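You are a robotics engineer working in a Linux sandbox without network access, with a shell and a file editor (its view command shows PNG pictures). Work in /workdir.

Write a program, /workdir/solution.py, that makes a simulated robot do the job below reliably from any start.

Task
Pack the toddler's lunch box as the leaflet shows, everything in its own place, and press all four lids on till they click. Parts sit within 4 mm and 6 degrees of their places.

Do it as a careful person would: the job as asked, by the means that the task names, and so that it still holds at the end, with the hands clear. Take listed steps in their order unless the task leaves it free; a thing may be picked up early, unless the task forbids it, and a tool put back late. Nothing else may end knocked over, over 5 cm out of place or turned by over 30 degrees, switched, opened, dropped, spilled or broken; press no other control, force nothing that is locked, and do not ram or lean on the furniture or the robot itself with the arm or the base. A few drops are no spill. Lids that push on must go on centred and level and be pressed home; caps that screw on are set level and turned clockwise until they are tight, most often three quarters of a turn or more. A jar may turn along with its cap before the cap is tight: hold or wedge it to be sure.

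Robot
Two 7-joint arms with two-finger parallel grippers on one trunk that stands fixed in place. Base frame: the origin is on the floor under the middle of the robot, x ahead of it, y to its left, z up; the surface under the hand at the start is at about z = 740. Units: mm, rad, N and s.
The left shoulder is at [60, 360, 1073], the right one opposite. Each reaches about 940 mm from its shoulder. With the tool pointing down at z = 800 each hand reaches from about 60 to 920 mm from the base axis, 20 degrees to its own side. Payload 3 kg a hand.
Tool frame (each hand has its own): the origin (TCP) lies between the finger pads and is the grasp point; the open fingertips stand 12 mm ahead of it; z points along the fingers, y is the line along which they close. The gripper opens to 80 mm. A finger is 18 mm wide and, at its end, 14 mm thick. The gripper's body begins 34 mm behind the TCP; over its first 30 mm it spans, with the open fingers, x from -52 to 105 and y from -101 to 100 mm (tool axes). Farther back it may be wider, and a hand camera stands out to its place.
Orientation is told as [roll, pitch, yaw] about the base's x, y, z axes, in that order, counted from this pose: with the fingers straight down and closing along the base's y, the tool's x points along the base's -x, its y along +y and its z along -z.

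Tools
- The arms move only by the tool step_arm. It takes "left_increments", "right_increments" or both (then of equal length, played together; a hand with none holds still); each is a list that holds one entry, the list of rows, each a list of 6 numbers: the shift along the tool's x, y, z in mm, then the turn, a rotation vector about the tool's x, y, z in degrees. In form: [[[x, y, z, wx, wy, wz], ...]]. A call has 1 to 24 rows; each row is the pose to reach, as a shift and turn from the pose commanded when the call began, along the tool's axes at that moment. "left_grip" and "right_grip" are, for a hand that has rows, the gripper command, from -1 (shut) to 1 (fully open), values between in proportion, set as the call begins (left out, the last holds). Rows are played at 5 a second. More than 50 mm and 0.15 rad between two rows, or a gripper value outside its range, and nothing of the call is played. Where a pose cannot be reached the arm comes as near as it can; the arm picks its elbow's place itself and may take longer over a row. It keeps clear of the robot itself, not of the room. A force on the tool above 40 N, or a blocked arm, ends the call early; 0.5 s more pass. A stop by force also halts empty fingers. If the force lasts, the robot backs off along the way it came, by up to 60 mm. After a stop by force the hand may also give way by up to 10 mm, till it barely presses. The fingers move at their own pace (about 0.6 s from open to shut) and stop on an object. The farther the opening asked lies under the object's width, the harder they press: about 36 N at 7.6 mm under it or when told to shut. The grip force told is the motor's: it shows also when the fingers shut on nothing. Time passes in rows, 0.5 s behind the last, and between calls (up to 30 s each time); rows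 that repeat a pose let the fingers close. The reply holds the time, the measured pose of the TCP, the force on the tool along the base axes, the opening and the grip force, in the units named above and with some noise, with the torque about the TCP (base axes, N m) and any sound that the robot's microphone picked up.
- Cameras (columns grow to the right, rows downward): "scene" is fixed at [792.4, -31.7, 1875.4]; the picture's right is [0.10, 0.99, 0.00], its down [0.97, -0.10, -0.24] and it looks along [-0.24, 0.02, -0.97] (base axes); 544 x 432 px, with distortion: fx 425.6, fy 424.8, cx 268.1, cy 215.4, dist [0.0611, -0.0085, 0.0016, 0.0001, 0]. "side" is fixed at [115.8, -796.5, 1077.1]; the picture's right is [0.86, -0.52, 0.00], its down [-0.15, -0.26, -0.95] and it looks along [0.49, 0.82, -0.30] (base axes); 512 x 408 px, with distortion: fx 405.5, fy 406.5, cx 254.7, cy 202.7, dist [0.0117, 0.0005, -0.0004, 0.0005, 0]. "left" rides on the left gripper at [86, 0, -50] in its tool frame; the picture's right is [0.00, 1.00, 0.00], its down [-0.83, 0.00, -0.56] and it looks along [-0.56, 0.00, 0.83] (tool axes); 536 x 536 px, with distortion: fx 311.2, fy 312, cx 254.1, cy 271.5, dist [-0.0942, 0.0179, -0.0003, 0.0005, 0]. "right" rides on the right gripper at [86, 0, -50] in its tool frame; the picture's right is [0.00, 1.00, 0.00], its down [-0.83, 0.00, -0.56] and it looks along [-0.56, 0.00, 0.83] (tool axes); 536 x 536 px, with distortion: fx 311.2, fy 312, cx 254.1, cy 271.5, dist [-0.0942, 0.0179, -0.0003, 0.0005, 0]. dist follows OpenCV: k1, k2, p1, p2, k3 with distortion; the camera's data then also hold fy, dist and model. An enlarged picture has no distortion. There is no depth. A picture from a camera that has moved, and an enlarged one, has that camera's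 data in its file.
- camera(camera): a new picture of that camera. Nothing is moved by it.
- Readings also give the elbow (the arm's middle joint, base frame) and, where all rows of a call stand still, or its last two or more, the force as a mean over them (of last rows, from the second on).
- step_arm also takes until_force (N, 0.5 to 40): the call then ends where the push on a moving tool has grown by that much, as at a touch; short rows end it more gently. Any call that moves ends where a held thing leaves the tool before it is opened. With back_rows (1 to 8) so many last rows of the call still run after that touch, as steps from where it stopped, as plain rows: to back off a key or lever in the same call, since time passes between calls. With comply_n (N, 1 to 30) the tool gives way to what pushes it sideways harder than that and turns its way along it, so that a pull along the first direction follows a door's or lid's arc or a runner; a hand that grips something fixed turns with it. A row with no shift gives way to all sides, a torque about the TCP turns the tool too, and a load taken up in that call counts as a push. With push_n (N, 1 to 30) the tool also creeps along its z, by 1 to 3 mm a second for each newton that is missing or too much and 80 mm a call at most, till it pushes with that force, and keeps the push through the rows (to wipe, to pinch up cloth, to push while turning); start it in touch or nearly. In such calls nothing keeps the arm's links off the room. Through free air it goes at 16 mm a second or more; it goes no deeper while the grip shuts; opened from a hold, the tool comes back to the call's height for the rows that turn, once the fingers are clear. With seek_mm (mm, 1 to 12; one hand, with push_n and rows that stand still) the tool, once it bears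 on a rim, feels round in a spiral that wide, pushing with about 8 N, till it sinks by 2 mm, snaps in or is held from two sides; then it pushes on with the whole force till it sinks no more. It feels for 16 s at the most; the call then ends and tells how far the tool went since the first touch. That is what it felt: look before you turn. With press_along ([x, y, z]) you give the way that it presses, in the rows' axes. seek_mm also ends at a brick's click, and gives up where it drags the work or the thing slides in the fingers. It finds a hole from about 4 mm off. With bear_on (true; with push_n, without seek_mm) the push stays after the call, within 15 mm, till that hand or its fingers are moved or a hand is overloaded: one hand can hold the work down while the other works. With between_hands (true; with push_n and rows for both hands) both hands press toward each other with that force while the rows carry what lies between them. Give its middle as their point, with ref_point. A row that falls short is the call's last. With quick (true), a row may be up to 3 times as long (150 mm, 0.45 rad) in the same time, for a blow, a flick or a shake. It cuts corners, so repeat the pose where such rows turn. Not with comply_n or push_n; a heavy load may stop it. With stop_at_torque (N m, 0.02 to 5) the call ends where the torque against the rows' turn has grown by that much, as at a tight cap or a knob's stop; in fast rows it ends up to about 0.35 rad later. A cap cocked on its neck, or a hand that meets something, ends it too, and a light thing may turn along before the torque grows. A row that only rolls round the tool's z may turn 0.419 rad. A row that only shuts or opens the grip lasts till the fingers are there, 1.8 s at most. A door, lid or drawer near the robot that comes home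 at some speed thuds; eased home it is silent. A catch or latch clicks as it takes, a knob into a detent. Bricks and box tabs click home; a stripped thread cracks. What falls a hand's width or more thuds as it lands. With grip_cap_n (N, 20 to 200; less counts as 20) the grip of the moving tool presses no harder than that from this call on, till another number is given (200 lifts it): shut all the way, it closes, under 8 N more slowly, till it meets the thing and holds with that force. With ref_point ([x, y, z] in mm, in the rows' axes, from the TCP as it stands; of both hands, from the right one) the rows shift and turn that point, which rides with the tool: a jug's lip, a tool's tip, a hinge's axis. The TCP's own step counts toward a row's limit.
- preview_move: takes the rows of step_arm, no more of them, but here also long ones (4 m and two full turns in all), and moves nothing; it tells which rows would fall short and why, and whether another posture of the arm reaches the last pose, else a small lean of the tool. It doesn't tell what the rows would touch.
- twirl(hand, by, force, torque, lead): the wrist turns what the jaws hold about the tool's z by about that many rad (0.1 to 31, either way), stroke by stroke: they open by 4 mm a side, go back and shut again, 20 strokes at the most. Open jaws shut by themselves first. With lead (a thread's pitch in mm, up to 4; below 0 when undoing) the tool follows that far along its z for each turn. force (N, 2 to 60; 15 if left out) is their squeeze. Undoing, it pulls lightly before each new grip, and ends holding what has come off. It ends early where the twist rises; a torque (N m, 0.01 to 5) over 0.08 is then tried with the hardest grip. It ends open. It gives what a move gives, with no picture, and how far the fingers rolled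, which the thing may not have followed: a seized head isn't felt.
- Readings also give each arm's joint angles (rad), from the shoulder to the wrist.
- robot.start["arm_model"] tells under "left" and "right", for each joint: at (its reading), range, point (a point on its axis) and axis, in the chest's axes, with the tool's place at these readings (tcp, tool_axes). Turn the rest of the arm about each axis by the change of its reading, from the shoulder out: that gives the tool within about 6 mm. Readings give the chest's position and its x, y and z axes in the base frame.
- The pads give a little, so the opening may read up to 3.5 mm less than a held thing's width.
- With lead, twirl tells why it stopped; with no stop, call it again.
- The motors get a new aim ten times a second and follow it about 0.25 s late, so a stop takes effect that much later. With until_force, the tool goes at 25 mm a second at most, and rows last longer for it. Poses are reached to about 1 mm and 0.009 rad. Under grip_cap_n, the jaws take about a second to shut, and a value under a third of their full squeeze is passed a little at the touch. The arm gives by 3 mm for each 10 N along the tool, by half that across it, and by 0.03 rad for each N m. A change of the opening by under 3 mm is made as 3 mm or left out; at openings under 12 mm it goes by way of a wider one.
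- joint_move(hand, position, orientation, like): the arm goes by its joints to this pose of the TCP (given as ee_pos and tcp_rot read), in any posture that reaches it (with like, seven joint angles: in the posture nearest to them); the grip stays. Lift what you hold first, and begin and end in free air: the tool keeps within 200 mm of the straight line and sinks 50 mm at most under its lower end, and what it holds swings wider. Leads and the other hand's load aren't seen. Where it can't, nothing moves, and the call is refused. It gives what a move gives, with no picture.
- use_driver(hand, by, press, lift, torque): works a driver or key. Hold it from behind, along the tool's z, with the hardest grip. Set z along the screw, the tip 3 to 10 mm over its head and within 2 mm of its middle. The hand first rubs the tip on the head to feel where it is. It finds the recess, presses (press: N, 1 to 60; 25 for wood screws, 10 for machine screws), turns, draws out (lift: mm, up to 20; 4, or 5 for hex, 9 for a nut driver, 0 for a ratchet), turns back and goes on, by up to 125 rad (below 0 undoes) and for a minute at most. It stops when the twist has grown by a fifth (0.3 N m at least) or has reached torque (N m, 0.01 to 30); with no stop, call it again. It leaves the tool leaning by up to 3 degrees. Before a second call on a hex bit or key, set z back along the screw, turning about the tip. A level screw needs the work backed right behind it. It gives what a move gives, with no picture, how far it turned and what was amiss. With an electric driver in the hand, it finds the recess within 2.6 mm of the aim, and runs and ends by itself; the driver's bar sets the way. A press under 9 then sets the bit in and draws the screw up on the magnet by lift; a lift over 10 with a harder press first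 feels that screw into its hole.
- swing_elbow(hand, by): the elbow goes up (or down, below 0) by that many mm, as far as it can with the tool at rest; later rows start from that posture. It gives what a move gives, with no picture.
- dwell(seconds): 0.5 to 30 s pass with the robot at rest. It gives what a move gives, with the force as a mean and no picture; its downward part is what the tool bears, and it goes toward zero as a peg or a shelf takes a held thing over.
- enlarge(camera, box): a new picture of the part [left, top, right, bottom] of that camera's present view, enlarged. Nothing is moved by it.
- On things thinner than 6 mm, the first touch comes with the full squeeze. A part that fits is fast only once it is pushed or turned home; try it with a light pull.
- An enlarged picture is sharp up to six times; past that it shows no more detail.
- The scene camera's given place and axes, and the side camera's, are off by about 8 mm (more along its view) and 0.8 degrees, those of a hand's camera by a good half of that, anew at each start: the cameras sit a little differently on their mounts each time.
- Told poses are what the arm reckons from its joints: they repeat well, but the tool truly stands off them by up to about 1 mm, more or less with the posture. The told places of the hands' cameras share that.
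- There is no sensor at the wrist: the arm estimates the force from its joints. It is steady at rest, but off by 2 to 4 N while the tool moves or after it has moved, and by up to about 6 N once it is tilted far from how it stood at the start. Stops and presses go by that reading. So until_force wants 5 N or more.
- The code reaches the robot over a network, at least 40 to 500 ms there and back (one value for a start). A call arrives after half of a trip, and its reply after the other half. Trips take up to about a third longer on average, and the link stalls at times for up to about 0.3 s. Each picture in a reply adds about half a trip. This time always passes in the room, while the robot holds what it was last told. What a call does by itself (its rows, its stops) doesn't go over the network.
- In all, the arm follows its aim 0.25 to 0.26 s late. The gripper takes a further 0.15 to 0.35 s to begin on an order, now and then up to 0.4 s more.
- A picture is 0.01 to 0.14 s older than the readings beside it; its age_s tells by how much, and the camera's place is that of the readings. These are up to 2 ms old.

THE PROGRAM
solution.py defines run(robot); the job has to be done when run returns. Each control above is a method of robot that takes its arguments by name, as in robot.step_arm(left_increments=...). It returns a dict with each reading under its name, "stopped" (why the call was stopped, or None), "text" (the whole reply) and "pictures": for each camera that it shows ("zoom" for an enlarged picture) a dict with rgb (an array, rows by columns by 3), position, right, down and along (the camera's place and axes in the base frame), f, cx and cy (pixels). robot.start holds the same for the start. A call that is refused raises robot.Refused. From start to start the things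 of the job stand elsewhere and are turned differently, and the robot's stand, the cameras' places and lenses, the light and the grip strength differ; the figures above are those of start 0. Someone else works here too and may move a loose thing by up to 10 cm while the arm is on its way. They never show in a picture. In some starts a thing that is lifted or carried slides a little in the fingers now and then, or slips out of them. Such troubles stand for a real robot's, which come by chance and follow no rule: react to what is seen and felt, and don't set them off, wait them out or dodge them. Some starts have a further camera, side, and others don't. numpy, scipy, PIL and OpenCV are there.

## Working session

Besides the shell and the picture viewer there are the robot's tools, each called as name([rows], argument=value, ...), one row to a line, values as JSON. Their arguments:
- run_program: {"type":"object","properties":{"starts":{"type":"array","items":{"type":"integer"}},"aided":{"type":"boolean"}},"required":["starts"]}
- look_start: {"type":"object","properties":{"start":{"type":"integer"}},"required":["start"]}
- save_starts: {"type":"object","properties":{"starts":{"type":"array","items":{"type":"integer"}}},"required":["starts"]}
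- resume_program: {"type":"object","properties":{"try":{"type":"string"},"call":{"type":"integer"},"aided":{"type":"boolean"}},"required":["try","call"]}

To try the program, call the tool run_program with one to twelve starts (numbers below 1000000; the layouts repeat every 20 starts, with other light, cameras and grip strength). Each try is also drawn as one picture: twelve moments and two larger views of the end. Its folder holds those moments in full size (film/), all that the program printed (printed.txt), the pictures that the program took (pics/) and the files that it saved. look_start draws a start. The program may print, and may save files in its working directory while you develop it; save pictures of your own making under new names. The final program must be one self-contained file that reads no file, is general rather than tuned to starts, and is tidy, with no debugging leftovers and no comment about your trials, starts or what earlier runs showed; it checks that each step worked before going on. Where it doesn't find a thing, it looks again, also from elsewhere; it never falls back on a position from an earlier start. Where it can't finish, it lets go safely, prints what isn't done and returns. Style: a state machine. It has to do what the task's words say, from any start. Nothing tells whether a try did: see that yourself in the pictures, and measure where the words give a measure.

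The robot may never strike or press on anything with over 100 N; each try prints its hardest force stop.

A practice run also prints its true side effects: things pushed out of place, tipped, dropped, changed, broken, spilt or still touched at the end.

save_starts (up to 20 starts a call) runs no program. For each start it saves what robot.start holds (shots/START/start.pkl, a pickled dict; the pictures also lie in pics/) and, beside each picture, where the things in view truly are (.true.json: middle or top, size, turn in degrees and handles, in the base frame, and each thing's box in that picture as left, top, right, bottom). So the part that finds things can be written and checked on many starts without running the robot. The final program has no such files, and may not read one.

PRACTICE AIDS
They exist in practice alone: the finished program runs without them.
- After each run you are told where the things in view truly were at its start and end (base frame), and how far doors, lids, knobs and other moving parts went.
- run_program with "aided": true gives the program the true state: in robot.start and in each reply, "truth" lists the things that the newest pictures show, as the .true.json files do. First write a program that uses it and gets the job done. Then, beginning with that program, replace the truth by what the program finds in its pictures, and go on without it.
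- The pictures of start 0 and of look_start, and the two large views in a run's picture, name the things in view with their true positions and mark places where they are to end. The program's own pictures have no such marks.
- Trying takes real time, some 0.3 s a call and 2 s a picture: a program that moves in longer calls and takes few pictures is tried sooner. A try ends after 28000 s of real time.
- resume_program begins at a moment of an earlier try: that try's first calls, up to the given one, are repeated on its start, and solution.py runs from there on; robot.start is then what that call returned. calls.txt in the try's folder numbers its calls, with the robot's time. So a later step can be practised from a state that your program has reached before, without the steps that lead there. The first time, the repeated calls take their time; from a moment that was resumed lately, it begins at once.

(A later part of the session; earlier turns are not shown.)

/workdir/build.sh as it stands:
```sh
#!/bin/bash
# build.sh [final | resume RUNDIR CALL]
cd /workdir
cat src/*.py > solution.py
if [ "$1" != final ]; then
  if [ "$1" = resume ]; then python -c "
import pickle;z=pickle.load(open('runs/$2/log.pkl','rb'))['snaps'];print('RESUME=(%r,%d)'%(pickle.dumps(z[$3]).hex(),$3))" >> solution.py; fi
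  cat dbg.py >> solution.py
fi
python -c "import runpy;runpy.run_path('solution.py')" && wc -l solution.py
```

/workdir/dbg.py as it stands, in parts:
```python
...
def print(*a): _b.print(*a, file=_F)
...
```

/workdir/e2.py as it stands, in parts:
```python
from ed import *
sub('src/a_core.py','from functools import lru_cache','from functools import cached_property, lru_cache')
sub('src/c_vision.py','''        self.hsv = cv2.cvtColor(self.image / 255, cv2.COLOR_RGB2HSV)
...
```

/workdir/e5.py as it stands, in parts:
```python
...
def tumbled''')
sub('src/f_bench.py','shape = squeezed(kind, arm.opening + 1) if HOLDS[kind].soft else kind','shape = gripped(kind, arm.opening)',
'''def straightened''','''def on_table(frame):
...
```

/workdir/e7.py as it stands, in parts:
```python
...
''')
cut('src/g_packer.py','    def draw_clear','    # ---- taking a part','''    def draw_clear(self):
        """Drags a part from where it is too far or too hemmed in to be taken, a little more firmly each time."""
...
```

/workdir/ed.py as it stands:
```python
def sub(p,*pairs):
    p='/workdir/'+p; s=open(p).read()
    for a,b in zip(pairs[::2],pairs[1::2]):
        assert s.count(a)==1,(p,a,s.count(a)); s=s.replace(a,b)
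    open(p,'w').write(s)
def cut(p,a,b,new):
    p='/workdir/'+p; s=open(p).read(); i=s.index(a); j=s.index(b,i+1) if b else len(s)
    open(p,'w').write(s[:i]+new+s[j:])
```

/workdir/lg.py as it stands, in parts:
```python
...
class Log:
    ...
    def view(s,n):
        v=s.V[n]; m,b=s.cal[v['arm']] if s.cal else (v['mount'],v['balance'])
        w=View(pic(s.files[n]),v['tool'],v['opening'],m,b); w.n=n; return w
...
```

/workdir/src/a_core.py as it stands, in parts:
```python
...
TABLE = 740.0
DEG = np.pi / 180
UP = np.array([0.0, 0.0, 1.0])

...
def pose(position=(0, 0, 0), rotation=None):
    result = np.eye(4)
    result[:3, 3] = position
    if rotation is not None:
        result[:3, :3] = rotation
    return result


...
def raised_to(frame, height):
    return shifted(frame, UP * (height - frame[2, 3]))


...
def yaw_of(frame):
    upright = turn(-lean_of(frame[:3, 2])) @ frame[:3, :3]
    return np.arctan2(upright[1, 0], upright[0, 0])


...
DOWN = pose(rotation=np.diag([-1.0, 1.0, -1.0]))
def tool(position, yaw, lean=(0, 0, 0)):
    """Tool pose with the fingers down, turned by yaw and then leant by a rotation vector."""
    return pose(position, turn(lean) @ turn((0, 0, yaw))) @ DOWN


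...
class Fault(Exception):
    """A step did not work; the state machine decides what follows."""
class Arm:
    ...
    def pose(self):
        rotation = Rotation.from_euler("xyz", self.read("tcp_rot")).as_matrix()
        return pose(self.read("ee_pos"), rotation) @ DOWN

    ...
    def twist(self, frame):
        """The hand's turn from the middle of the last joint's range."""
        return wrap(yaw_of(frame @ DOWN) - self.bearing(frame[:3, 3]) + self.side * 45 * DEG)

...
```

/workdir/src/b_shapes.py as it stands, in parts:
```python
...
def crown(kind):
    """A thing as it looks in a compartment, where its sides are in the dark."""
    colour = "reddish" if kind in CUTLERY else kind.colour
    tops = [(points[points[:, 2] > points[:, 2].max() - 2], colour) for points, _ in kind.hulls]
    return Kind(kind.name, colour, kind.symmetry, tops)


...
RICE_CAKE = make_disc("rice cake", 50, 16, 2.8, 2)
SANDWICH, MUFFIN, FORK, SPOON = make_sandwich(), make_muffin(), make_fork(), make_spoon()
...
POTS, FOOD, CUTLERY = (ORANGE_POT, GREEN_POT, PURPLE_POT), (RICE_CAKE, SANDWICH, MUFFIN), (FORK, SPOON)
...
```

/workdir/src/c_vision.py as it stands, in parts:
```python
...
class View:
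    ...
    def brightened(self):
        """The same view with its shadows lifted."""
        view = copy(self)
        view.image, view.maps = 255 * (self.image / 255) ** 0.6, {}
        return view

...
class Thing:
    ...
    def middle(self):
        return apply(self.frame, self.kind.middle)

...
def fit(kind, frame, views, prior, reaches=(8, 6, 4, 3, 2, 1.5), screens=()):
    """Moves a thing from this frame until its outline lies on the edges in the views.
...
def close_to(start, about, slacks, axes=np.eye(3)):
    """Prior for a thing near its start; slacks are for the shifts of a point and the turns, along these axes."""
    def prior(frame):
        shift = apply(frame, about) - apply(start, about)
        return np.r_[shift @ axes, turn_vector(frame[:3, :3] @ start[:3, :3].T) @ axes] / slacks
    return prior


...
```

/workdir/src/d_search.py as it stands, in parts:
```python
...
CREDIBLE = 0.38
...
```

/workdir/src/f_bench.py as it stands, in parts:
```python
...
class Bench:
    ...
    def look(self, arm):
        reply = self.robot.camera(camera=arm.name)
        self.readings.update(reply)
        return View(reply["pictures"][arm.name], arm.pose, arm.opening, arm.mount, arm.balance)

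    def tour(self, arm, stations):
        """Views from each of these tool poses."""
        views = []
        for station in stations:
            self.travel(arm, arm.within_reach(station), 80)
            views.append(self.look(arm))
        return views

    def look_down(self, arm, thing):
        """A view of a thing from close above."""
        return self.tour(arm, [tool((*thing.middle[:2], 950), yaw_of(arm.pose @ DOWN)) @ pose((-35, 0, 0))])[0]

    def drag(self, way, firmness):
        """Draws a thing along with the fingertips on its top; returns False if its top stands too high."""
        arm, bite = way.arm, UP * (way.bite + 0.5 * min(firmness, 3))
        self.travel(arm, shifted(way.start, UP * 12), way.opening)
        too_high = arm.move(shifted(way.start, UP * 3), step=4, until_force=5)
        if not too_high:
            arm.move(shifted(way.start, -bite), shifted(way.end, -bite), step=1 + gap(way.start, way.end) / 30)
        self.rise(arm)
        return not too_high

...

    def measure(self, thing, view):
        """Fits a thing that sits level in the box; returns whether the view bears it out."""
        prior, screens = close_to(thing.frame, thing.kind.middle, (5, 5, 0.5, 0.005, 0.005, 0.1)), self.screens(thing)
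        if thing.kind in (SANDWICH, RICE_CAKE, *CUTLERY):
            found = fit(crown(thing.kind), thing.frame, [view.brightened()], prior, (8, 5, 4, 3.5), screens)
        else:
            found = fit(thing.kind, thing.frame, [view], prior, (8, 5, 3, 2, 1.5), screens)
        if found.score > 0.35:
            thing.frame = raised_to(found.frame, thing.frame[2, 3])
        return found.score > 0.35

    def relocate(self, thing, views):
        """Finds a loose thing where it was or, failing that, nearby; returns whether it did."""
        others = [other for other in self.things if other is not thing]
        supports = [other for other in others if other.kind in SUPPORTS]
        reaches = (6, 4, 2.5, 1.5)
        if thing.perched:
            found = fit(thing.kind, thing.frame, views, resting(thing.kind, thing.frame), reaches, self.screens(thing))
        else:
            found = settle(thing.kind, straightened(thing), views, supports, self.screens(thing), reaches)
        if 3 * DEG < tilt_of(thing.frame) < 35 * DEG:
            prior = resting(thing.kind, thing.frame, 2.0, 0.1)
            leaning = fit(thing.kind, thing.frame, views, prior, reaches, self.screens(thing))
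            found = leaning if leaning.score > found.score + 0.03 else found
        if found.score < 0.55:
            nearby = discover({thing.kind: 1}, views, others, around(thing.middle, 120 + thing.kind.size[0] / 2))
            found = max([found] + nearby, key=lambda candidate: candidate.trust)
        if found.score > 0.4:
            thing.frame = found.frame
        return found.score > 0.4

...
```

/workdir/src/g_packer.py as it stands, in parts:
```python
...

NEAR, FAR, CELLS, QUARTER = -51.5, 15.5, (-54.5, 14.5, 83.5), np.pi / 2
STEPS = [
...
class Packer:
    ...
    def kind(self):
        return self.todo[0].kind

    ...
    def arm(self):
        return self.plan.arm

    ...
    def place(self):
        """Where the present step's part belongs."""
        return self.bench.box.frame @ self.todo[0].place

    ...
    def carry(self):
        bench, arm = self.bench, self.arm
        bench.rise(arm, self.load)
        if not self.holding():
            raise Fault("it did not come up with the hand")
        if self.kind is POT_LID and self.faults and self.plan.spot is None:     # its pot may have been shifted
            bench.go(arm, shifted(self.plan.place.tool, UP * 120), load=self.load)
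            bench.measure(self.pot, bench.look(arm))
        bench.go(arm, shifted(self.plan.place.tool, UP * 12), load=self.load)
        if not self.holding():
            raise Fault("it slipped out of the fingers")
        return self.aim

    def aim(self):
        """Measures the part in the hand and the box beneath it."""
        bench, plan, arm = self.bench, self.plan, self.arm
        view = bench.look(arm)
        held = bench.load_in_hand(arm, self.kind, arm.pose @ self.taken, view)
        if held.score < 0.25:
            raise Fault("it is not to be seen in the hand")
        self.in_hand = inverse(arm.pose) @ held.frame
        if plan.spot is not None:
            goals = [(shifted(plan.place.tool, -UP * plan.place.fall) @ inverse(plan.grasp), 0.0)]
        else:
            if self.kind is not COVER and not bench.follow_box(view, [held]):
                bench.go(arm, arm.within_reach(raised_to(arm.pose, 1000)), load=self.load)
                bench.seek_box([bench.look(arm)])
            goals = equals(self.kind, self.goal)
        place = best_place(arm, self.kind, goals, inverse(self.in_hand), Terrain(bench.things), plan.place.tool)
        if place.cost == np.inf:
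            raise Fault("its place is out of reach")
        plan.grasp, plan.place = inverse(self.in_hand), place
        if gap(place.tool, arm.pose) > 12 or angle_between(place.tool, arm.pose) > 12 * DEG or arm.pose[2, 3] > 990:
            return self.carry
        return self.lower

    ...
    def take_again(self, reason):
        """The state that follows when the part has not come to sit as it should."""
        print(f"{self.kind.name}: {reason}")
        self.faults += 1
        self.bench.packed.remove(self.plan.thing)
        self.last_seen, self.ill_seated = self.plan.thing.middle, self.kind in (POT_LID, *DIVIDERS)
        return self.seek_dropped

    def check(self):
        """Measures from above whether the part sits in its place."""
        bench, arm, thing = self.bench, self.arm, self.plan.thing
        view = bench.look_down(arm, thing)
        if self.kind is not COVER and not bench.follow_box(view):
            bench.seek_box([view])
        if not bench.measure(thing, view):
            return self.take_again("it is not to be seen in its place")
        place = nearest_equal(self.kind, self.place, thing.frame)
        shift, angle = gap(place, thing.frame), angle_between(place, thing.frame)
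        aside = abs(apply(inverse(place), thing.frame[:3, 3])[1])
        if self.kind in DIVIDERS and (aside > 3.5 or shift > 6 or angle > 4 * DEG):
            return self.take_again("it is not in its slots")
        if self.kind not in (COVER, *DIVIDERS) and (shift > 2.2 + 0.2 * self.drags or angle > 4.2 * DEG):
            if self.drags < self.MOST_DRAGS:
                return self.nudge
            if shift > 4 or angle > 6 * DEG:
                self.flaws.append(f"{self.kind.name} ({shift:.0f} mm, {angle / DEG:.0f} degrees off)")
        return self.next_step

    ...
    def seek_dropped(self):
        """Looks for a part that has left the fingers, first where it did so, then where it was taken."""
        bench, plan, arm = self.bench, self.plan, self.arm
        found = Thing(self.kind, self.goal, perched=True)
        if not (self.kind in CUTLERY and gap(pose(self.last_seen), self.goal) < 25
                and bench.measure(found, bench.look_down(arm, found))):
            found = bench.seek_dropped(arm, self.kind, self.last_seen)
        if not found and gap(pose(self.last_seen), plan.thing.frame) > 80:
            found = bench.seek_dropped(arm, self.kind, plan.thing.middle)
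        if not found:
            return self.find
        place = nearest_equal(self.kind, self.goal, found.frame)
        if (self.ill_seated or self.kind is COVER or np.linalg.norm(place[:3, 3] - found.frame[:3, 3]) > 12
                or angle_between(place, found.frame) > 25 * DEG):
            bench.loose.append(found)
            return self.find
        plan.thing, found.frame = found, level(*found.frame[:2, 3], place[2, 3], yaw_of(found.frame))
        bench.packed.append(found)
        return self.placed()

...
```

```bash
cd /workdir; cat src/c_vision.py; cat dbg.py; cat ed.py
```

```text
# ----------------------------------------------------------------------------- seeing

# colour: middle of its hues, their half range, least and greatest saturation
COLOURS = {
    "blue": (216, 14, 0.45, 2), "lime": (79, 15, 0.45, 2), "green": (110, 20, 0.4, 2),
    "yellow": (50, 13, 0.5, 2), "orange": (19, 11, 0.68, 2), "brown": (20, 11, 0.48, 2),
    "red": (2, 11, 0.5, 2), "jam": (358, 22, 0.42, 2), "pink": (338, 17, 0.25, 0.8),
    "purple": (255, 30, 0.35, 2), "ice": (187, 20, 0.17, 0.65), "wood": (38, 13, 0.26, 0.75),
    "tan": (25, 11, 0.42, 0.9), "mirroring lime": (100, 78, 0.15, 2), "reddish": (350, 42, 0.15, 2),
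    "bread": (50, 18, 0.1, 0.46), "white": (45, 400, -1, 0.3),
}
PALE = ("white", "bread")


def hand_blocks(opening):
    """The gripper's body, pads and fingers in the tool frame."""
    half = opening / 2
    blocks = [block((-32, 32), (-101, 101), (-64, -34))]
    for s in (-1, 1):
        blocks += [block((-9, 9), (s * half, s * (half + 14)), (-9, 12)),
                   block((-11, 11), (s * (half + 4), s * (half + 21)), (-16, -9)),
                   block((-11, 11), (s * (half + 8), s * (half + 27)), (-34, -16))]
    return blocks


def hidden(eye, points, frame, solids, swell=0.0):
    """Which points the bounding blocks of some solids hide from the eye."""
    start = apply(inverse(frame), eye)
    rays = apply(inverse(frame), points) - start + 1e-9
    near = (np.array([solid.min(0) for solid in solids])[:, None] - swell - start) / rays
    far = (np.array([solid.max(0) for solid in solids])[:, None] + swell - start) / rays
    enter, leave = np.minimum(near, far).max(2), np.maximum(near, far).min(2)
    return np.any((enter < leave) & (leave > 0) & (enter < 1 - (1.5 + 2 * swell) / np.linalg.norm(rays, axis=1)), axis=0)


class View:
    """A hand camera's picture with the pose of the camera and of its tool."""

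    def __init__(self, picture, tool_pose, opening, mount, balance):
        axes = np.array([picture["right"], picture["down"], picture["along"]]).T
        self.told = pose(picture["position"], turn(turn_vector(axes)))
        self.tool, self.hand = tool_pose, hand_blocks(opening)
        self.focal = np.array([picture["f"], picture.get("fy", picture["f"])])
        self.centre = np.array([picture["cx"], picture["cy"]])
        self.dist = np.array(picture.get("dist", np.zeros(5)), float)
        self.raw = picture["rgb"]
        self.limit = np.array(self.raw.shape[1::-1]) - 1
        self.remount(mount)
        self.rebalance(balance)

    def remount(self, mount):
        self.frame = self.told @ pose(mount[:3], turn(mount[3:]))
        self.eye = self.frame[:3, 3]

    def rebalance(self, balance):
        self.image = cv2.GaussianBlur((self.raw / balance).astype(np.float32), (0, 0), 0.8)
        self.maps = {}

    def brightened(self):
        """The same view with its shadows lifted."""
        view = copy(self)
        view.image, view.maps = 255 * (self.image / 255) ** 0.6, {}
        return view

    def project(self, points):
        """Pixels and depths of points in the base frame."""
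        local = (points - self.eye) @ self.frame[:3, :3]
        depth = np.maximum(local[:, 2], 1.0)
        x, y = np.clip(local[:, :2] / depth[:, None], -1.5, 1.5).T
        k1, k2, p1, p2, k3 = self.dist
        r = x * x + y * y
        gain = 1 + r * (k1 + r * (k2 + r * k3))
        bent = np.c_[x * gain + 2 * p1 * x * y + p2 * (r + 2 * x * x), y * gain + p1 * (r + 2 * y * y) + 2 * p2 * x * y]
        return bent * self.focal + self.centre, depth

    def sees(self, points, margin=4):
        """Which points lie in the picture and not behind the robot's own hand."""
        pixels, depth = self.project(points)
        inside = (depth > 20) & np.all((pixels > margin) & (pixels < self.limit - margin), axis=1)
        return inside & ~hidden(self.eye, points, self.tool, self.hand, 1.0)

    @cached_property
    def field(self):
        """1 for the pixels that show the room, 0 for those of the hand and of the picture's border."""
        rows, columns = np.mgrid[:self.limit[1] + 1:4, :self.limit[0] + 1:4]
        flat = cv2.undistortPoints(((np.c_[columns.ravel(), rows.ravel()] - self.centre) / self.focal)[:, None],
                                   np.eye(3), self.dist)[:, 0]
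        seen = self.sees(apply(self.frame, 500 * np.c_[flat, np.ones(len(flat))])).reshape(rows.shape)
        return cv2.resize(cv2.erode(seen.astype(np.uint8), np.ones((3, 3))), self.raw.shape[1::-1])

    def sample(self, image, pixels):
        return cv2.remap(image, pixels.astype(np.float32), None, cv2.INTER_LINEAR, borderMode=cv2.BORDER_REPLICATE)

    def likeness(self, colour):
        """For each pixel, from 0 to 1, how well it has this colour."""
        middle, spread, least, most = COLOURS[colour]
        hue, saturation, value = cv2.split(cv2.cvtColor(self.image / 255, cv2.COLOR_RGB2HSV))
        terms = [(spread - abs(wrap(hue - middle, 360))) / 6, (saturation - least) / 0.12,
                 (most - saturation) / 0.12, (value - 0.04) / 0.04]
        return np.clip(np.min(terms, axis=0) + 0.5, 0, 1).astype(np.float32)

    def contrast(self, colour):
        """A map that falls where a thing of this colour ends; pale things end where it gets darker."""
        if colour not in self.maps:
            like = self.likeness(colour)
            self.maps = dict(list(self.maps.items())[-1:])      # they are large, so two are kept at most
            self.maps[colour] = 0.8 * (np.log(self.image[..., 1:] + 12).sum(2) + like) if colour in PALE else like
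        return self.maps[colour]


def along_polygon(corners, spacing):
    """Evenly spread points on a closed polygon, and its direction at each."""
    sides = np.roll(corners, -1, axis=0) - corners
    lengths = np.linalg.norm(sides, axis=1)
    ends = np.cumsum(lengths)
    marks = np.arange(spacing / 2, ends[-1], spacing)
    index = np.searchsorted(ends, marks)
    direction = unit(sides[index])
    return corners[index] + direction * (marks - ends[index] + lengths[index])[:, None], direction


def outline(kind, frame, view, screens=()):
    """The edges that a thing should show: per colour, its points, their pixels, outward normals and depths."""
    eye = apply(inverse(frame), view.eye)
    gaze = unit(kind.points.mean(0) - eye)
    across = unit(np.cross(gaze, [0.31, 0.95, 0.05]))
    axes = np.array([across, np.cross(gaze, across), gaze]).T

    def flat(points):
        local = (points - eye) @ axes
        return (100 * local[:, :2] / np.maximum(local[:, 2:], 1.0)).astype(np.float32)

    loops = [(points[cv2.convexHull(flat(points), returnPoints=False)[::-1, 0]], colour) for points, colour in kind.hulls]
    bodies = len(loops)
    for points, colour in kind.faces:
        normal = unit(np.cross(points - points[0], np.roll(points, -1, axis=0) - points[0]).sum(0))
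        seen = flat(points) * np.float32(view.focal[0] / 100)
        if normal @ (eye - points.mean(0)) > 0 and cv2.contourArea(seen) > 1.8 * cv2.arcLength(seen, True):
            loops.append((points, colour))
    result = []
    for number, (corners, colour) in enumerate(loops):
        points, direction = along_polygon(corners, np.clip(max(kind.size) / 30, 2.0, 4.0))
        placed = apply(frame, points)
        keep = view.sees(placed)
        for other in range(bodies if number < bodies else 0):
            if np.linalg.norm(kind.centres[other] - eye) < np.linalg.norm(kind.centres[number] - eye):
                border = flat(loops[other][0])
                sides = unit(np.roll(border, -1, axis=0) - border)
                offsets = flat(points)[:, None] - border
                keep &= (offsets[..., 1] * sides[:, 0] - offsets[..., 0] * sides[:, 1]).max(1) > 0.05
        for screen in screens:
            keep &= ~hidden(view.eye, placed, screen.frame, screen.kind.solids, 0.5)
        if keep.any():
            pixels, depth = view.project(placed[keep])
            tangent = unit(view.project(apply(frame, points[keep] + 0.2 * direction[keep]))[0] - pixels)
            result.append((colour, points[keep], pixels, np.c_[-tangent[:, 1], tangent[:, 0]], depth))
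    return result


def match(kind, frame, view, reach, screens=()):
    """Finds, within reach (mm) of each outline point, the edge in the picture.

    Returns rows of: the point (3), its edge's pixel (2), the normal (2), mm per pixel, the edge's
    clearness from 0 to 1, and its offset in pixels.
    """
    found = [np.zeros((0, 10))]
    for colour, points, pixels, normals, depth in outline(kind, frame, view, screens):
        scale = depth / view.focal[0]
        span = np.clip(reach / scale, 2.0, 40.0)
        steps = np.arange(-int(span.max()) - 4, int(span.max()) + 5.0)
        line = pixels[:, None] + normals[:, None] * steps[:, None]
        aside = 1.3 * normals[:, None, ::-1] * (1, -1)
        colours = sum(view.sample(view.image, line + k * aside) for k in (-1, 0, 1)) / 3
        inside = view.sample(view.contrast(colour), line)
        change = (colours[:, 2:] - colours[:, :-2]) / 2
        if colour not in PALE:
            change -= 0.85 * change.mean(2, keepdims=True)
        slope = np.linalg.norm(change, axis=2)
        slope, before, after = slope[:, 2:-2], slope[:, 1:-3], slope[:, 3:-1]
        light = (colours[:, 1:-5] + colours[:, 5:-1]).max(2) / 2 + 25
        fall = np.clip((inside[:, :-6] + inside[:, 1:-5] - inside[:, 5:-1] - inside[:, 6:]) / 2, 0, 1)
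        clear = np.minimum(slope / light / 0.035, 1) * (0.2 + 0.8 * np.minimum(2 * fall, 1))
        offset = steps[3:-3] + np.clip((before - after) / (2 * (before + after - 2 * slope) - 1e-6), -0.5, 0.5)
        peak = (slope >= before) & (slope > after) & (abs(offset) <= span[:, None])
        merit = peak * clear * (slope / light) ** 0.3 * np.exp(-(offset / span[:, None]) ** 2)
        best = np.arange(len(points)), merit.argmax(1)
        found.append(np.c_[points, pixels + normals * offset[best][:, None], normals, scale,
                           clear[best] * peak[best], offset[best]])
    return np.vstack(found)


def misses(edges, frame, view):
    """How far, in pixels, a thing's outline lies from the edges found."""
    return ((view.project(apply(frame, edges[:, :3]))[0] - edges[:, 3:5]) * edges[:, 5:7]).sum(1)


def adjust(residuals, nudges, weights, tolerance, prior):
    """Robust Gauss-Newton: the small change of parameters that makes residuals and prior least."""
    change = np.zeros(len(nudges))
    base, base_prior = residuals(change), prior(change)
    trials = np.diag(nudges)
    slopes = np.array([residuals(trial) - base for trial in trials]).T
    prior_slopes = np.array([prior(trial) - base_prior for trial in trials]).T
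    for _ in range(6):
        weight = weights / (1 + ((base + slopes @ change) / tolerance) ** 2) ** 2
        normal = slopes.T @ (slopes * weight[:, None]) + prior_slopes.T @ prior_slopes + 1e-7 * np.eye(len(change))
        change = -np.linalg.solve(normal, slopes.T @ (weight * base) + prior_slopes.T @ base_prior)
    return change * nudges


def moved(frame, change, about):
    """A frame shifted by change[:3] and turned by change[3:] about a point of its own."""
    pivot, rotation = apply(frame, about), turn(change[3:])
    return pose(pivot + change[:3] - rotation @ pivot, rotation) @ frame


@dataclass(eq=False)
class Thing:
    kind: Kind
    frame: np.ndarray
    score: float = 0.0      # the share of its outline that the pictures bear out
    seen: int = 0           # how many outline points were in view
    perched: bool = False   # whether it rests in the box or on another part

    @property
    def middle(self):
        return apply(self.frame, self.kind.middle)

    @property
    def footprint(self):
        return cv2.convexHull(apply(self.frame, self.kind.points)[:, :2].astype(np.float32))

    @property
    def trust(self):
        """The score, less where little of the outline was in view."""
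        return self.score * self.seen / (self.seen + 60)


def fit(kind, frame, views, prior, reaches=(8, 6, 4, 3, 2, 1.5), screens=()):
    """Moves a thing from this frame until its outline lies on the edges in the views.

    prior(frame) gives further residuals that say where the thing can be.
    """
    for reach in reaches:
        sets = [(match(kind, frame, view, reach, screens), view) for view in views]
        edges = np.vstack([found for found, _ in sets])
        if len(edges) < 8:
            return Thing(kind, frame)
        change = adjust(
            lambda c: np.concatenate([misses(found, moved(frame, c, kind.middle), view) for found, view in sets]),
            np.array([0.05] * 3 + [0.001] * 3), 0.3 * edges[:, 8], np.maximum(0.6 * reach / edges[:, 7], 1.2),
            lambda c: prior(moved(frame, c, kind.middle)))
        frame = moved(frame, change, kind.middle)
    edges = np.vstack([match(kind, frame, view, 2.0, screens) for view in views])
    near = abs(edges[:, 9]) < np.maximum(1.0 / edges[:, 7], 1.2)
    return Thing(kind, frame, float((near * edges[:, 8]).sum() / max(len(edges), 30)), len(edges))


def resting(kind, start, height=0.3, lean=0.001):
    """Prior for a thing that keeps the height and the lean of its start, within these slacks."""
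    level_of = apply(start, kind.middle)[2]
    return lambda frame: np.r_[(apply(frame, kind.middle)[2] - level_of) / height, (frame[2, :3] - start[2, :3]) / lean]


def close_to(start, about, slacks, axes=np.eye(3)):
    """Prior for a thing near its start; slacks are for the shifts of a point and the turns, along these axes."""
    def prior(frame):
        shift = apply(frame, about) - apply(start, about)
        return np.r_[shift @ axes, turn_vector(frame[:3, :3] @ start[:3, :3].T) @ axes] / slacks
    return prior


def facing(box_frame, views):
    """The box's frame the right way round: its outline is the same both ways, but not its partitions."""
    def evidence(frame):
        total = 0.0
        for view, partition in product(views, PARTITIONS[:2]):
            low, high = partition.min(0), partition.max(0)
            across = np.eye(3)[np.argmin(high - low)]
            middle, along = (low + high) / 2 + UP * high[2] / 2, (high - low) * (1 - across - UP)
            line = middle + np.linspace(-0.4, 0.4, 25)[:, None] * along
            points = apply(frame, line[:, None] + np.arange(-4, 5)[:, None] * across)
            if view.sees(points[:, 4]).all():
                light = view.sample(view.image, view.project(points.reshape(-1, 3))[0].reshape(25, 9, 2)).sum(2)
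                total += abs(np.median(np.diff(np.log(light + 15)), axis=0)).sum()
        return total

    return max((box_frame, box_frame @ level(0, 0, 0, np.pi)), key=evidence)


def calibrate(views, box_frame):
    """The error of a hand camera's told pose, and the fitted box, from views of the box."""
    mount = np.zeros(6)
    spread = np.array([5, 5, 5, 0.01, 0.01, 0.01])

    def placed(change):
        for view in views:
            view.remount(mount + change[:6])
        return moved(box_frame, np.r_[change[6:8], 0, 0, 0, change[8]], np.zeros(3))

    def residuals(change):
        frame = placed(change)
        return np.concatenate([misses(found, frame, view) for found, view in sets])

    box_frame = placed(np.zeros(9))
    for reach in (14, 10, 6, 4, 3, 2, 2):
        sets = [(match(BOX, box_frame, view, reach), view) for view in views]
        edges = np.vstack([found for found, _ in sets])
        change = adjust(residuals, np.array([0.05] * 3 + [2e-4] * 3 + [0.05, 0.05, 5e-4]), 0.3 * edges[:, 8],
                        np.maximum(0.6 * reach / edges[:, 7], 1.0), lambda c: (mount + c[:6]) / spread)
        box_frame = placed(change)
        mount = mount + change[:6]
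    return mount, fit(BOX, box_frame, views, None, reaches=())


def table_colour(views):
    """The colour cast of a camera: the tint of the grey table top in its pictures."""
    tints = []
    for view in views:
        pixels = view.raw[:int(0.6 * view.limit[1]):4, ::4].reshape(-1, 3).astype(float)
        top = pixels.max(1)
        grey = (np.ptp(pixels, axis=1) < 0.35 * top) & (top > 60) & (top < 190)
        tints.append(pixels[grey] / pixels[grey].mean(1, keepdims=True))
    return np.median(np.vstack(tints), axis=0)


# ---- development hooks (not part of the final program)
import time as _t, pickle as _pk, traceback as _tb
np.set_printoptions(precision=1, suppress=True, linewidth=200)
_S = dict(n=0, views=[], fits=[], truth=[], depth=0, P=None)
_NM = {'long divider':'long divider','short divider':'short divider','purple pot':'purple snack pot','green pot':'green snack pot','orange pot':'orange snack pot',
 'sandwich':'sandwich square','rice cake':'rice cake','muffin':'mini muffin','ice pack':'ice pack','spoon':'chunky spoon','fork':'chunky fork','pot lid':'snack pot lid','lunch box':'lunch box'}
import builtins as _b
_F = open('dbg.txt', 'w', buffering=1)
def print(*a): _b.print(*a, file=_F)
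class _R:
    def __init__(s, r): s._r = r; s.start = r.start; s.Refused = r.Refused
    def __getattr__(s, k):
        f = getattr(s._r, k)
        def g(**a):
            _S['n'] += 1
            try: r = f(**a)
            except Exception as e: print('   !!', k, e); raise
            if 'truth' in r and k in ('camera', 'enlarge'): _S['truth'] = r['truth']
            if k == 'joint_move': print('     #%d unwind' % _S['n'])
            if k == 'step_arm':
                h = 'left' if 'left_increments' in a else 'right'
                ex = [l[:150] for l in r['text'].split('\n') if not l.startswith(('left_', 'right_', 'chest', 'clock', 'stop', 'truth')) and 'joints allow' not in l and l.strip()]
                if r['stopped'] or ex or 'push_n' in a:
                    print('     #%d %s %s F%s w%.1f/%.1f %s %s' % (_S['n'], h[0], np.array(r[h+'_ee_pos']), np.array(r[h+'_ft_force']), r[h+'_grip_width'], r[h+'_grip_force'], (r['stopped'] or '')[11:75], ex or ''))
            return r
        return g
def _err(kind, frame):
    c = [t for t in _S['truth'] if t['name'] == _NM.get(kind.name)]
    if not c: return ''
    m = apply(frame, kind.middle); t = min(c, key=lambda t: np.linalg.norm(m - t['centre']))
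    y = wrap(yaw_of(frame) - t['yaw']*DEG, np.pi/(2 if kind in (SANDWICH, BOX) else 1))/DEG if kind.symmetry else 0
    if kind is POT_LID and np.linalg.norm(m - t['centre']) > 30: return ''
    return 'err%s y%.1f t%.0f/%d' % (m - t['centre'], y, tilt_of(frame)/DEG, t['tilt'])
_look = Bench.look
def _lk(s, arm):
    v = _look(s, arm); v.n = _S['n']
    _S['views'].append(dict(n=v.n, arm=arm.name, tool=v.tool, opening=arm.opening, mount=arm.mount, balance=arm.balance, truth=_S['truth'], state=_S.get('state'), kind=_S['P'].kind.name if _S['P'].todo else None,
        in_hand=_S['P'].in_hand, things=[(t.kind.name, t.frame.copy(), t in s.packed) for t in s.things]))
    return v
Bench.look = _lk
import sys as _sys
def _wrapfit(name):
    f0 = globals()[name]
    def f(kind, frame, views, *a, **k):
        who = _sys._getframe(1).f_code.co_name
        r = f0(kind, frame, views, *a, **k)
        if who == '<genexpr>' or who == '<listcomp>': who = _sys._getframe(2).f_code.co_name
        if who not in ('settle', 'search', 'review', 'tumbled') or who == 'review' and r.score < .25 and r.seen > 50:
            _S['fits'].append((who, kind.name, frame, r.frame, r.score, [v.n for v in views]))
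            print('    %s %s v%s s%.2f n%d d%s a%.1f %s' % (who, kind.name, views[-1].n, r.score, r.seen, r.middle - apply(frame, kind.middle), angle_between(r.frame, frame)/DEG, _err(kind, r.frame)))
        return r
    globals()[name] = f
_wrapfit('fit'); _wrapfit('settle')
def _wrapstate(name):
    f0 = getattr(Packer, name)
    def f(s):
        _S['state'] = name
        if name in ('find', 'recover'): print('%s %s #%d t%.0f cpu%.0f' % (name.upper(), s.kind.name if s.todo else '', _S['n'], s.bench.readings.get('clock', 0), _t.process_time()), 'j3 %.1f %.1f' % tuple(a.wound for a in s.bench.arms))
        if name in ('find',): _dump(s)
        r = f0(s); p = s.plan
        if name == 'survey': print(' mounts', [a.mount*[1,1,1,57,57,57] for a in s.bench.arms], 'missing', {k.name: n for k, n in s.bench.missing().items() if n})
        if name == 'draw_clear': print('  DRAWN CLEAR')
        if name == 'choose' and r.__name__ == 'approach': print('  plan %s c%.0f at%s pick t%.0f c%.0f o%.0f l%.1f g(%.0f,p%.0f) place z%.0f fall%.0f %s' % (p.arm.name, p.cost, p.thing.middle, tilt_of(p.pick.tool@DOWN)/DEG, p.pick.cost, p.pick.opening, p.pick.fall, p.grasp[0,3], tilt_of(p.grasp@DOWN)/DEG, p.place.tool[2,3], p.place.fall, '' if p.spot is None else 'VIA %s' % p.spot[:3,3]))
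        if name == 'seek_dropped': print('  SEEK', [(t.middle, 's%.2f'%t.score, t.perched, _err(t.kind, t.frame)) for t in s.bench.things if t.kind is s.kind], r.__name__)
        if name == 'nudge': print('  NUDGE', r.__name__)
        if name == 'grasp': print('    grasp #%d w%.1f/%.1f' % (_S['n'], p.arm.opening, p.arm.read('grip_force')))
        if name == 'lower': print('    lower #%d d%s w%.1f/%.1f' % (_S['n'], p.arm.pose[:3,3]-p.place.tool[:3,3], p.arm.opening, p.arm.read('grip_force')))
        if name == 'check':
            l = inverse(s.bench.box.frame) @ p.thing.frame; st = s.todo[0]
            o = '    CHECK off%s' % (l[:3,3]-st.place[:3,3])
            B = [t for t in _S['truth'] if t['name'] == 'lunch box']; c = [t for t in _S['truth'] if t['name'] == _NM.get(p.thing.kind.name)]
            if B and c:
                y = yaw_of(s.bench.box.frame); g = level(*B[0]['centre'][:2], TABLE, y + wrap(B[0]['yaw']*DEG - y, np.pi/2)) @ st.place
                o += ' TRUE-' + _err(p.thing.kind, g)
            print(o)
        return r
    f.__name__ = name
    setattr(Packer, name, f)
for _n in [n for n, v in vars(Packer).items() if callable(v) and n[0] != '_' and n != 'run' and v.__code__.co_argcount == 1 and n not in ('placed', 'touch_top', 'holding')]: _wrapstate(_n)
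def _dump(s):
    b = s.bench
    _S.setdefault('snaps', {})[_S['n']] = dict(todo=len(s.todo), box=b.box.frame.copy(), loose=[(t.kind.name, t.frame.copy()) for t in b.loose], packed=[(t.kind.name, t.frame.copy()) for t in b.packed], arms=[(a.mount, a.balance) for a in b.arms])
def run(robot):
    P = _S['P'] = Packer(_R(robot))
    try:
        if 'RESUME' in globals():
            N = {k.name: k for k in KINDS}; d, n = RESUME; z = _pk.loads(bytes.fromhex(d)); b = P.bench; _S['n'] = n
            P.todo = P.todo[-z['todo']:]; b.box = Thing(BOX, z['box']); b.loose = [Thing(N[k], f) for k, f in z['loose']]; b.packed = [Thing(N[k], f) for k, f in z['packed']]
            for a, (m, bl) in zip(b.arms, z['arms']): a.mount, a.balance = m, bl
            P.find_box = P.find
            if 'HOOK' in globals(): exec(HOOK)
        P.run()
    except Exception: print(_tb.format_exc())
    print('END #%d t%.0f cpu%.0f' % (_S['n'], P.bench.readings.get('clock', 0), _t.process_time()))
    _pk.dump(dict(left=len(P.todo), views=_S['views'], fits=_S['fits'], snaps=_S.get('snaps')), open('log.pkl', 'wb'))
def sub(p,*pairs):
    p='/workdir/'+p; s=open(p).read()
    for a,b in zip(pairs[::2],pairs[1::2]):
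        assert s.count(a)==1,(p,a,s.count(a)); s=s.replace(a,b)
    open(p,'w').write(s)
def cut(p,a,b,new):
    p='/workdir/'+p; s=open(p).read(); i=s.index(a); j=s.index(b,i+1) if b else len(s)
    open(p,'w').write(s[:i]+new+s[j:])
```

```bash
cd /workdir; ls runs | tail -80 | tr '\n' ' '; echo; grep -hE "^[a-z ]+: " runs/0{2,3}*/dbg.txt | sort | uniq -c | sort -rn | head -40; grep -lE "did not come up|slipped out" runs/0{2,3}*/dbg.txt | tr '\n' ' '; cat rep.py
```

```text
011_start21 011_start22 011_start23 011_start24 011_start25 011_start27 011_start28 011_start29 011_start31 011_start34 011_start38 012_start40 014_start40 015_start41 015_start42 015_start43 015_start44 015_start45 015_start46 015_start47 015_start48 016_start47 017_start47 018_start44 019_start44 020_start42 020_start49 020_start50 020_start51 020_start52 020_start53 020_start54 020_start55 020_start56 020_start57 020_start58 020_start59 021_start52 022_start52 023_start42 023_start50 023_start53 023_start54 023_start56 023_start57 023_start58 023_start60 023_start61 023_start63 023_start64 023_start65 024_start60 025_start60 026_start62 026_start70 026_start73 026_start74 026_start76 026_start77 026_start81 026_start85 027_start70 028_start85 029_start66 029_start67 029_start68 029_start69 029_start72 029_start82 029_start90 029_start93 030_start68 031_start133 031_start71 031_start75 031_start78 031_start79 031_start80 031_start83 031_start84 
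     78 long divider: the box is not to be seen
     21 ice pack: there is none that a hand can take
     14 long divider: it does not go down into its place
     12 sandwich: there is none that a hand can take
     11 muffin: its place is out of reach
     10 rice cake: there is none that a hand can take
     10 fork: there is none that a hand can take
      4 spoon: it is not under the hand
      4 orange pot: it did not come up with the hand
      3 rice cake: it is not under the hand
      3 green pot: it is not under the hand
      2 rice cake: it did not come up with the hand
      2 purple pot: it is not under the hand
      2 pot lid: it does not go down into its place
      2 muffin: it did not come up with the hand
      2 ice pack: it does not go down into its place
      2 green pot: it did not come up with the hand
      1 spoon: the right hand was stopped on its way: stopped in row 8 (right hand): the held thing left the tool; the commanded pose is now the measured one
      1 short divider: it does not go down into its place
      1 rice cake: the left hand was stopped on its way: stopped in row 6 (left hand): the held thing left the tool; the commanded pose is now the measured one
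      1 rice cake: the left hand was stopped on its way: stopped in row 12 (left hand): the held thing left the tool; the commanded pose is now the measured one
      1 purple pot: it slipped out of the fingers
      1 purple pot: it did not come up with the hand
      1 pot lid: the right hand was stopped on its way: stopped in row 8 (right hand): the held thing left the tool; the commanded pose is now the measured one
      1 pot lid: it did not come up with the hand
      1 pot lid: it did not click
      1 muffin: the left hand was stopped on its way: stopped in row 11 (left hand): the held thing left the tool; the commanded pose is now the measured one
      1 muffin: it slipped out of the fingers
      1 ice pack: it has not gone down into its place
      1 ice pack: it did not come up with the hand
      1 fork: it is not to be seen in its place
runs/023_start58/dbg.txt runs/023_start60/dbg.txt runs/026_start77/dbg.txt runs/029_start66/dbg.txt runs/029_start68/dbg.txt runs/029_start69/dbg.txt runs/029_start72/dbg.txt runs/029_start90/dbg.txt runs/029_start93/dbg.txt runs/031_start75/dbg.txt """short report of a batch: rep.py RUN [starts]"""
import sys,glob,re,numpy as np
for d in sorted(glob.glob('/workdir/runs/%s_start*'%sys.argv[1]),key=lambda d:int(d.split('start')[1])):
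    if sys.argv[2:] and d.split('start')[1] not in sys.argv[2:]: continue
    L=open(d+'/dbg.txt').read().split('\n'); print('==',d.split('/')[-1],[l for l in L if l.startswith('END')]); kind=''; n=0; out=[]
    for l in L:
        if l.startswith('FIND'): kind=l[5:].split(' #')[0]; continue
        if 'mounts' in l:
            if '{}' not in l: out.append('  '+l[l.index('missing'):])
        elif 'CHECK' in l:
            off=np.array(re.search(r'off\[(.*?)\]',l)[1].split(),float); m=re.search(r'TRUE-err\[(.*?)\] y(\S+) t\d+/(\d+)',l)
            if np.linalg.norm(off)>2.8 or m and (np.linalg.norm(np.array(m[1].split(),float))>2.8 or abs(float(m[2]))>3.5 or int(m[3])>3): out.append('  %s:%s'%(kind,l[9:]))
        elif 'SEEK' in l or 'NUDGE' in l or 'DRAWN' in l: out.append(l[:200])
        elif 'VIA' in l: out.append('  %s: via%s'%(kind,l.split('VIA')[1]))
        elif l and not l.startswith((' ','END','RECOVER','The lunch')) or '!!' in l or 'File' in l: out.append('  '+(kind+': ' if l.startswith('no ') else '')+l[:130])
        elif l.startswith('     #') and re.search('thud|limit|reach|left the tool.*xx',l): out.append('  %s:%s'%(kind,l[4:170]))
    prev=None
    for o in out:
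        if o!=prev: print(o)
        prev=o
```

```bash
cd /workdir; cp -r src bak/src_2100; cat > p1.py <<'EOF'
from ed import *
# 1. aim at a stop
sub('src/g_packer.py', '''        if place.cost == np.inf:
            raise Fault("its place is out of reach")
''', '''        if place.cost == np.inf and plan.spot is None:
            raise Fault("its place is out of reach")
        if place.cost == np.inf:
            return self.lower
''')
# 2. second view in check
sub('src/g_packer.py', '''        if not bench.measure(thing, view):
            return self.take_again("it is not to be seen in its place")
''', '''        if bench.measure(thing, [view]) < 0.75 and bench.measure(
                thing, [view, bench.look_down(arm, thing, QUARTER)]) < CREDIBLE:
            return self.take_again("it is not to be seen in its place")
''', 'bench.measure(self.pot, bench.look(arm))', 'bench.measure(self.pot, [bench.look(arm)])',
'and bench.measure(found, bench.look_down(arm, found))):', 'and bench.measure(found, [bench.look_down(arm, found)]) > CREDIBLE):',
'NEAR, FAR, CELLS, QUARTER = -51.5, 15.5, (-54.5, 14.5, 83.5), np.pi / 2', 'NEAR, FAR, CELLS = -51.5, 15.5, (-54.5, 14.5, 83.5)')
sub('src/a_core.py', 'DEG = np.pi / 180\n', 'DEG, QUARTER = np.pi / 180, np.pi / 2\n')
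cut('src/f_bench.py', '    def look_down(', '    def drag(', '''    def look_down(self, arm, thing, swivel=0.0):
        """A view of a thing from close above, with the hand swivelled by so much from how it stands."""
        yaw = yaw_of(arm.pose @ DOWN) - np.copysign(swivel, arm.twist(arm.pose))
        return self.tour(arm, [tool((*thing.middle[:2], 950), yaw) @ pose((-35, 0, 0))])[0]

''')
cut('src/f_bench.py', '    def measure(', '    def relocate(', '''    def measure(self, thing, views):
        """Fits a thing that sits level in the box; returns how well the views bear it out."""
        prior, screens = close_to(thing.frame, thing.kind.middle, (5, 5, 0.5, 0.005, 0.005, 0.1)), self.screens(thing)
        if thing.kind in (SANDWICH, RICE_CAKE, *CUTLERY):
            views = [view.brightened() for view in views]
            found = fit(crown(thing.kind), thing.frame, views, prior, (8, 5, 4, 3.5), screens)
        else:
            found = fit(thing.kind, thing.frame, views, prior, (8, 5, 3, 2, 1.5), screens)
        if found.score > CREDIBLE:
            thing.frame = raised_to(found.frame, thing.frame[2, 3])
        return found.score

''')
EOF
python p1.py; ./build.sh; grep -h "^    measure" runs/03[01]*/dbg.txt runs/029*/dbg.txt | awk '{for(i=1;i<=NF;i++) if($i ~ /^s[01]\./){k=$2" "$3; sub(/ v[0-9]+/,"",k); print k, substr($i,2)}}' | python -c "
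import sys,collections,numpy as np
d=collections.defaultdict(list)
for l in sys.stdin:
    *k,s=l.split(); d[' '.join(k)].append(float(s))
for k,v in d.items(): print(k,len(v),np.percentile(v,[0,10,50,100]).round(2))
"; grep -nE "FIND (spoon|ice|fork)|RECOVER|SEEK|spoon:|ice pack:" runs/031_start75/dbg.txt | head -30; cat lg.py
```

```text
1969 solution.py
orange pot 23 [0.46 0.51 0.85 0.93]
green pot 17 [0.85 0.87 0.9  0.95]
purple pot 17 [0.61 0.71 0.81 0.99]
pot lid 59 [0.93 0.95 1.   1.  ]
long divider 16 [0.74 0.84 0.98 1.  ]
short divider 32 [0.57 0.75 0.93 1.  ]
muffin 17 [0.66 0.72 0.83 0.95]
rice cake 29 [0.59 0.76 0.89 1.  ]
sandwich 29 [0.85 0.92 1.   1.  ]
fork 17 [0.26 0.43 0.57 0.83]
spoon 16 [0.48 0.56 0.67 0.81]
ice pack 15 [0.56 0.67 0.9  1.  ]
box lid 12 [1. 1. 1. 1.]
50:RECOVER orange pot #112 t247 cpu28 j3 0.4 0.5
51:  SEEK [(array([ 755. , -133.5,  758.9]), 's1.00', False, 'err[-1.   0.5 -0.1] y0.0 t0/0')] find
199:FIND fork #357 t690 cpu41 j3 0.0 0.0
211:FIND spoon #377 t729 cpu42 j3 0.3 0.3
215:spoon: it is not under the hand
216:RECOVER spoon #381 t737 cpu42 j3 0.3 0.2
217:FIND spoon #383 t740 cpu42 j3 0.3 0.2
225:spoon: the right hand was stopped on its way: stopped in row 8 (right hand): the held thing left the tool; the commanded pose is now the measured one
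226:RECOVER spoon #394 t759 cpu44 j3 0.3 0.1
228:  SEEK [(array([493.9,  16.3, 747.7]), 's0.82', False, 'err[-1.1  0.3 -0.3] y0.8 t0/180')] find
229:FIND spoon #404 t776 cpu46 j3 0.3 0.5
241:FIND ice pack #422 t811 cpu47 j3 0.3 0.3
247:ice pack: it did not come up with the hand
248:RECOVER ice pack #434 t830 cpu48 j3 0.3 0.2
249:  SEEK [(array([718.2,  18.6, 749.3]), 's0.97', True, 'err[-0.8  0.6 -0.7] y-0.4 t89/90')] find
250:FIND ice pack #444 t849 cpu49 j3 0.3 0.4
251:ice pack: there is none that a hand can take
252:RECOVER ice pack #444 t849 cpu49 j3 0.3 0.4
253:FIND ice pack #444 t849 cpu49 j3 0.3 0.4
255:ice pack: there is none that a hand can take
256:RECOVER ice pack #464 t889 cpu50 j3 0.3 0.4
257:FIND ice pack #464 t889 cpu50 j3 0.3 0.4
258:ice pack: there is none that a hand can take
259:RECOVER ice pack #482 t923 cpu51 j3 0.4 0.3
260:FIND ice pack #482 t923 cpu51 j3 0.4 0.3
262:ice pack: there is none that a hand can take
263:RECOVER ice pack #501 t959 cpu52 j3 0.3 0.2
264:FIND ice pack #501 t959 cpu52 j3 0.3 0.2
266:ice pack: there is none that a hand can take
267:RECOVER ice pack #520 t995 cpu54 j3 0.3 0.1
import glob,pickle,os,time,sys
exec(''.join(open(f).read() for f in sorted(glob.glob('/workdir/src/*.py'))))
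from data import pic; from m import montage
np.set_printoptions(precision=1,suppress=True,linewidth=200)
_s=open('/workdir/vt.py').read(); exec(_s[_s.index('def draw'):_s.index('def boxtruth')]); exec(_s[_s.index('KIND={'):_s.index('def standing')])
N={k.name:k for k in KINDS}
class Log:
    def __init__(s,d):
        s.d=glob.glob('/workdir/runs/'+d+'*')[0]; z=pickle.load(open(s.d+'/log.pkl','rb'))
        s.V={v['n']:v for v in z['views']}; s.fits=z['fits']; s.snaps=z['snaps']; s.cal=None
        if s.snaps: s.cal=dict(zip(('left','right'),s.snaps[min(s.snaps)]['arms']))
        f=sorted(glob.glob(s.d+'/pics/*.png'),key=lambda x:int(os.path.basename(x).split('_')[0])); f=[x for x in f if not os.path.basename(x).startswith('000')]
        s.files=dict(zip(sorted(s.V),f[-len(s.V):]))
    def view(s,n):
        v=s.V[n]; m,b=s.cal[v['arm']] if s.cal else (v['mount'],v['balance'])
        w=View(pic(s.files[n]),v['tool'],v['opening'],m,b); w.n=n; return w
    def things(s,n): return [Thing(N[k],f) for k,f,p in s.V[n]['things']]
    def true(s,n,kind,near=None):
        c=[t for t in s.V[n]['truth'] if KIND.get(t['name']) is kind]
        if near is not None: c=[min(c,key=lambda t:np.linalg.norm(near-t['centre']))]
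        return c
    def survey(s): return [s.view(n) for n,v in s.V.items() if v['state']=='survey']
def plot(things,name,area=((300,-600),(1059,600)),k=0.9,marks=()):
    T=Terrain(things); h=T.heights[0].copy()
    for p in marks:
        q=(p[:,:2]-WORK_AREA[0]).astype(int).clip(0,np.array(h.shape)-1); h[q[:,0],q[:,1]]=200
    a=(np.array(area)-WORK_AREA[0]).astype(int); im=h[a[0,0]:a[1,0],a[0,1]:a[1,1]][::-1,::-1]
    im=cv2.applyColorMap(np.clip(im*3.5,0,255).astype(np.uint8),cv2.COLORMAP_TURBO)
    cv2.imwrite(name,cv2.resize(im,None,fx=k,fy=k,interpolation=cv2.INTER_NEAREST))
def fake_arms(): return [Arm(None,n,{n+'_ee_pos':[400,300*s,1000],n+'_tcp_rot':[0,0,0]}) for n,s in (('left',1),('right',-1))]
def world(s): return [Thing(BOX,s['box'])]+[Thing(N[k],f) for k,f in s['loose']+s['packed']]
```

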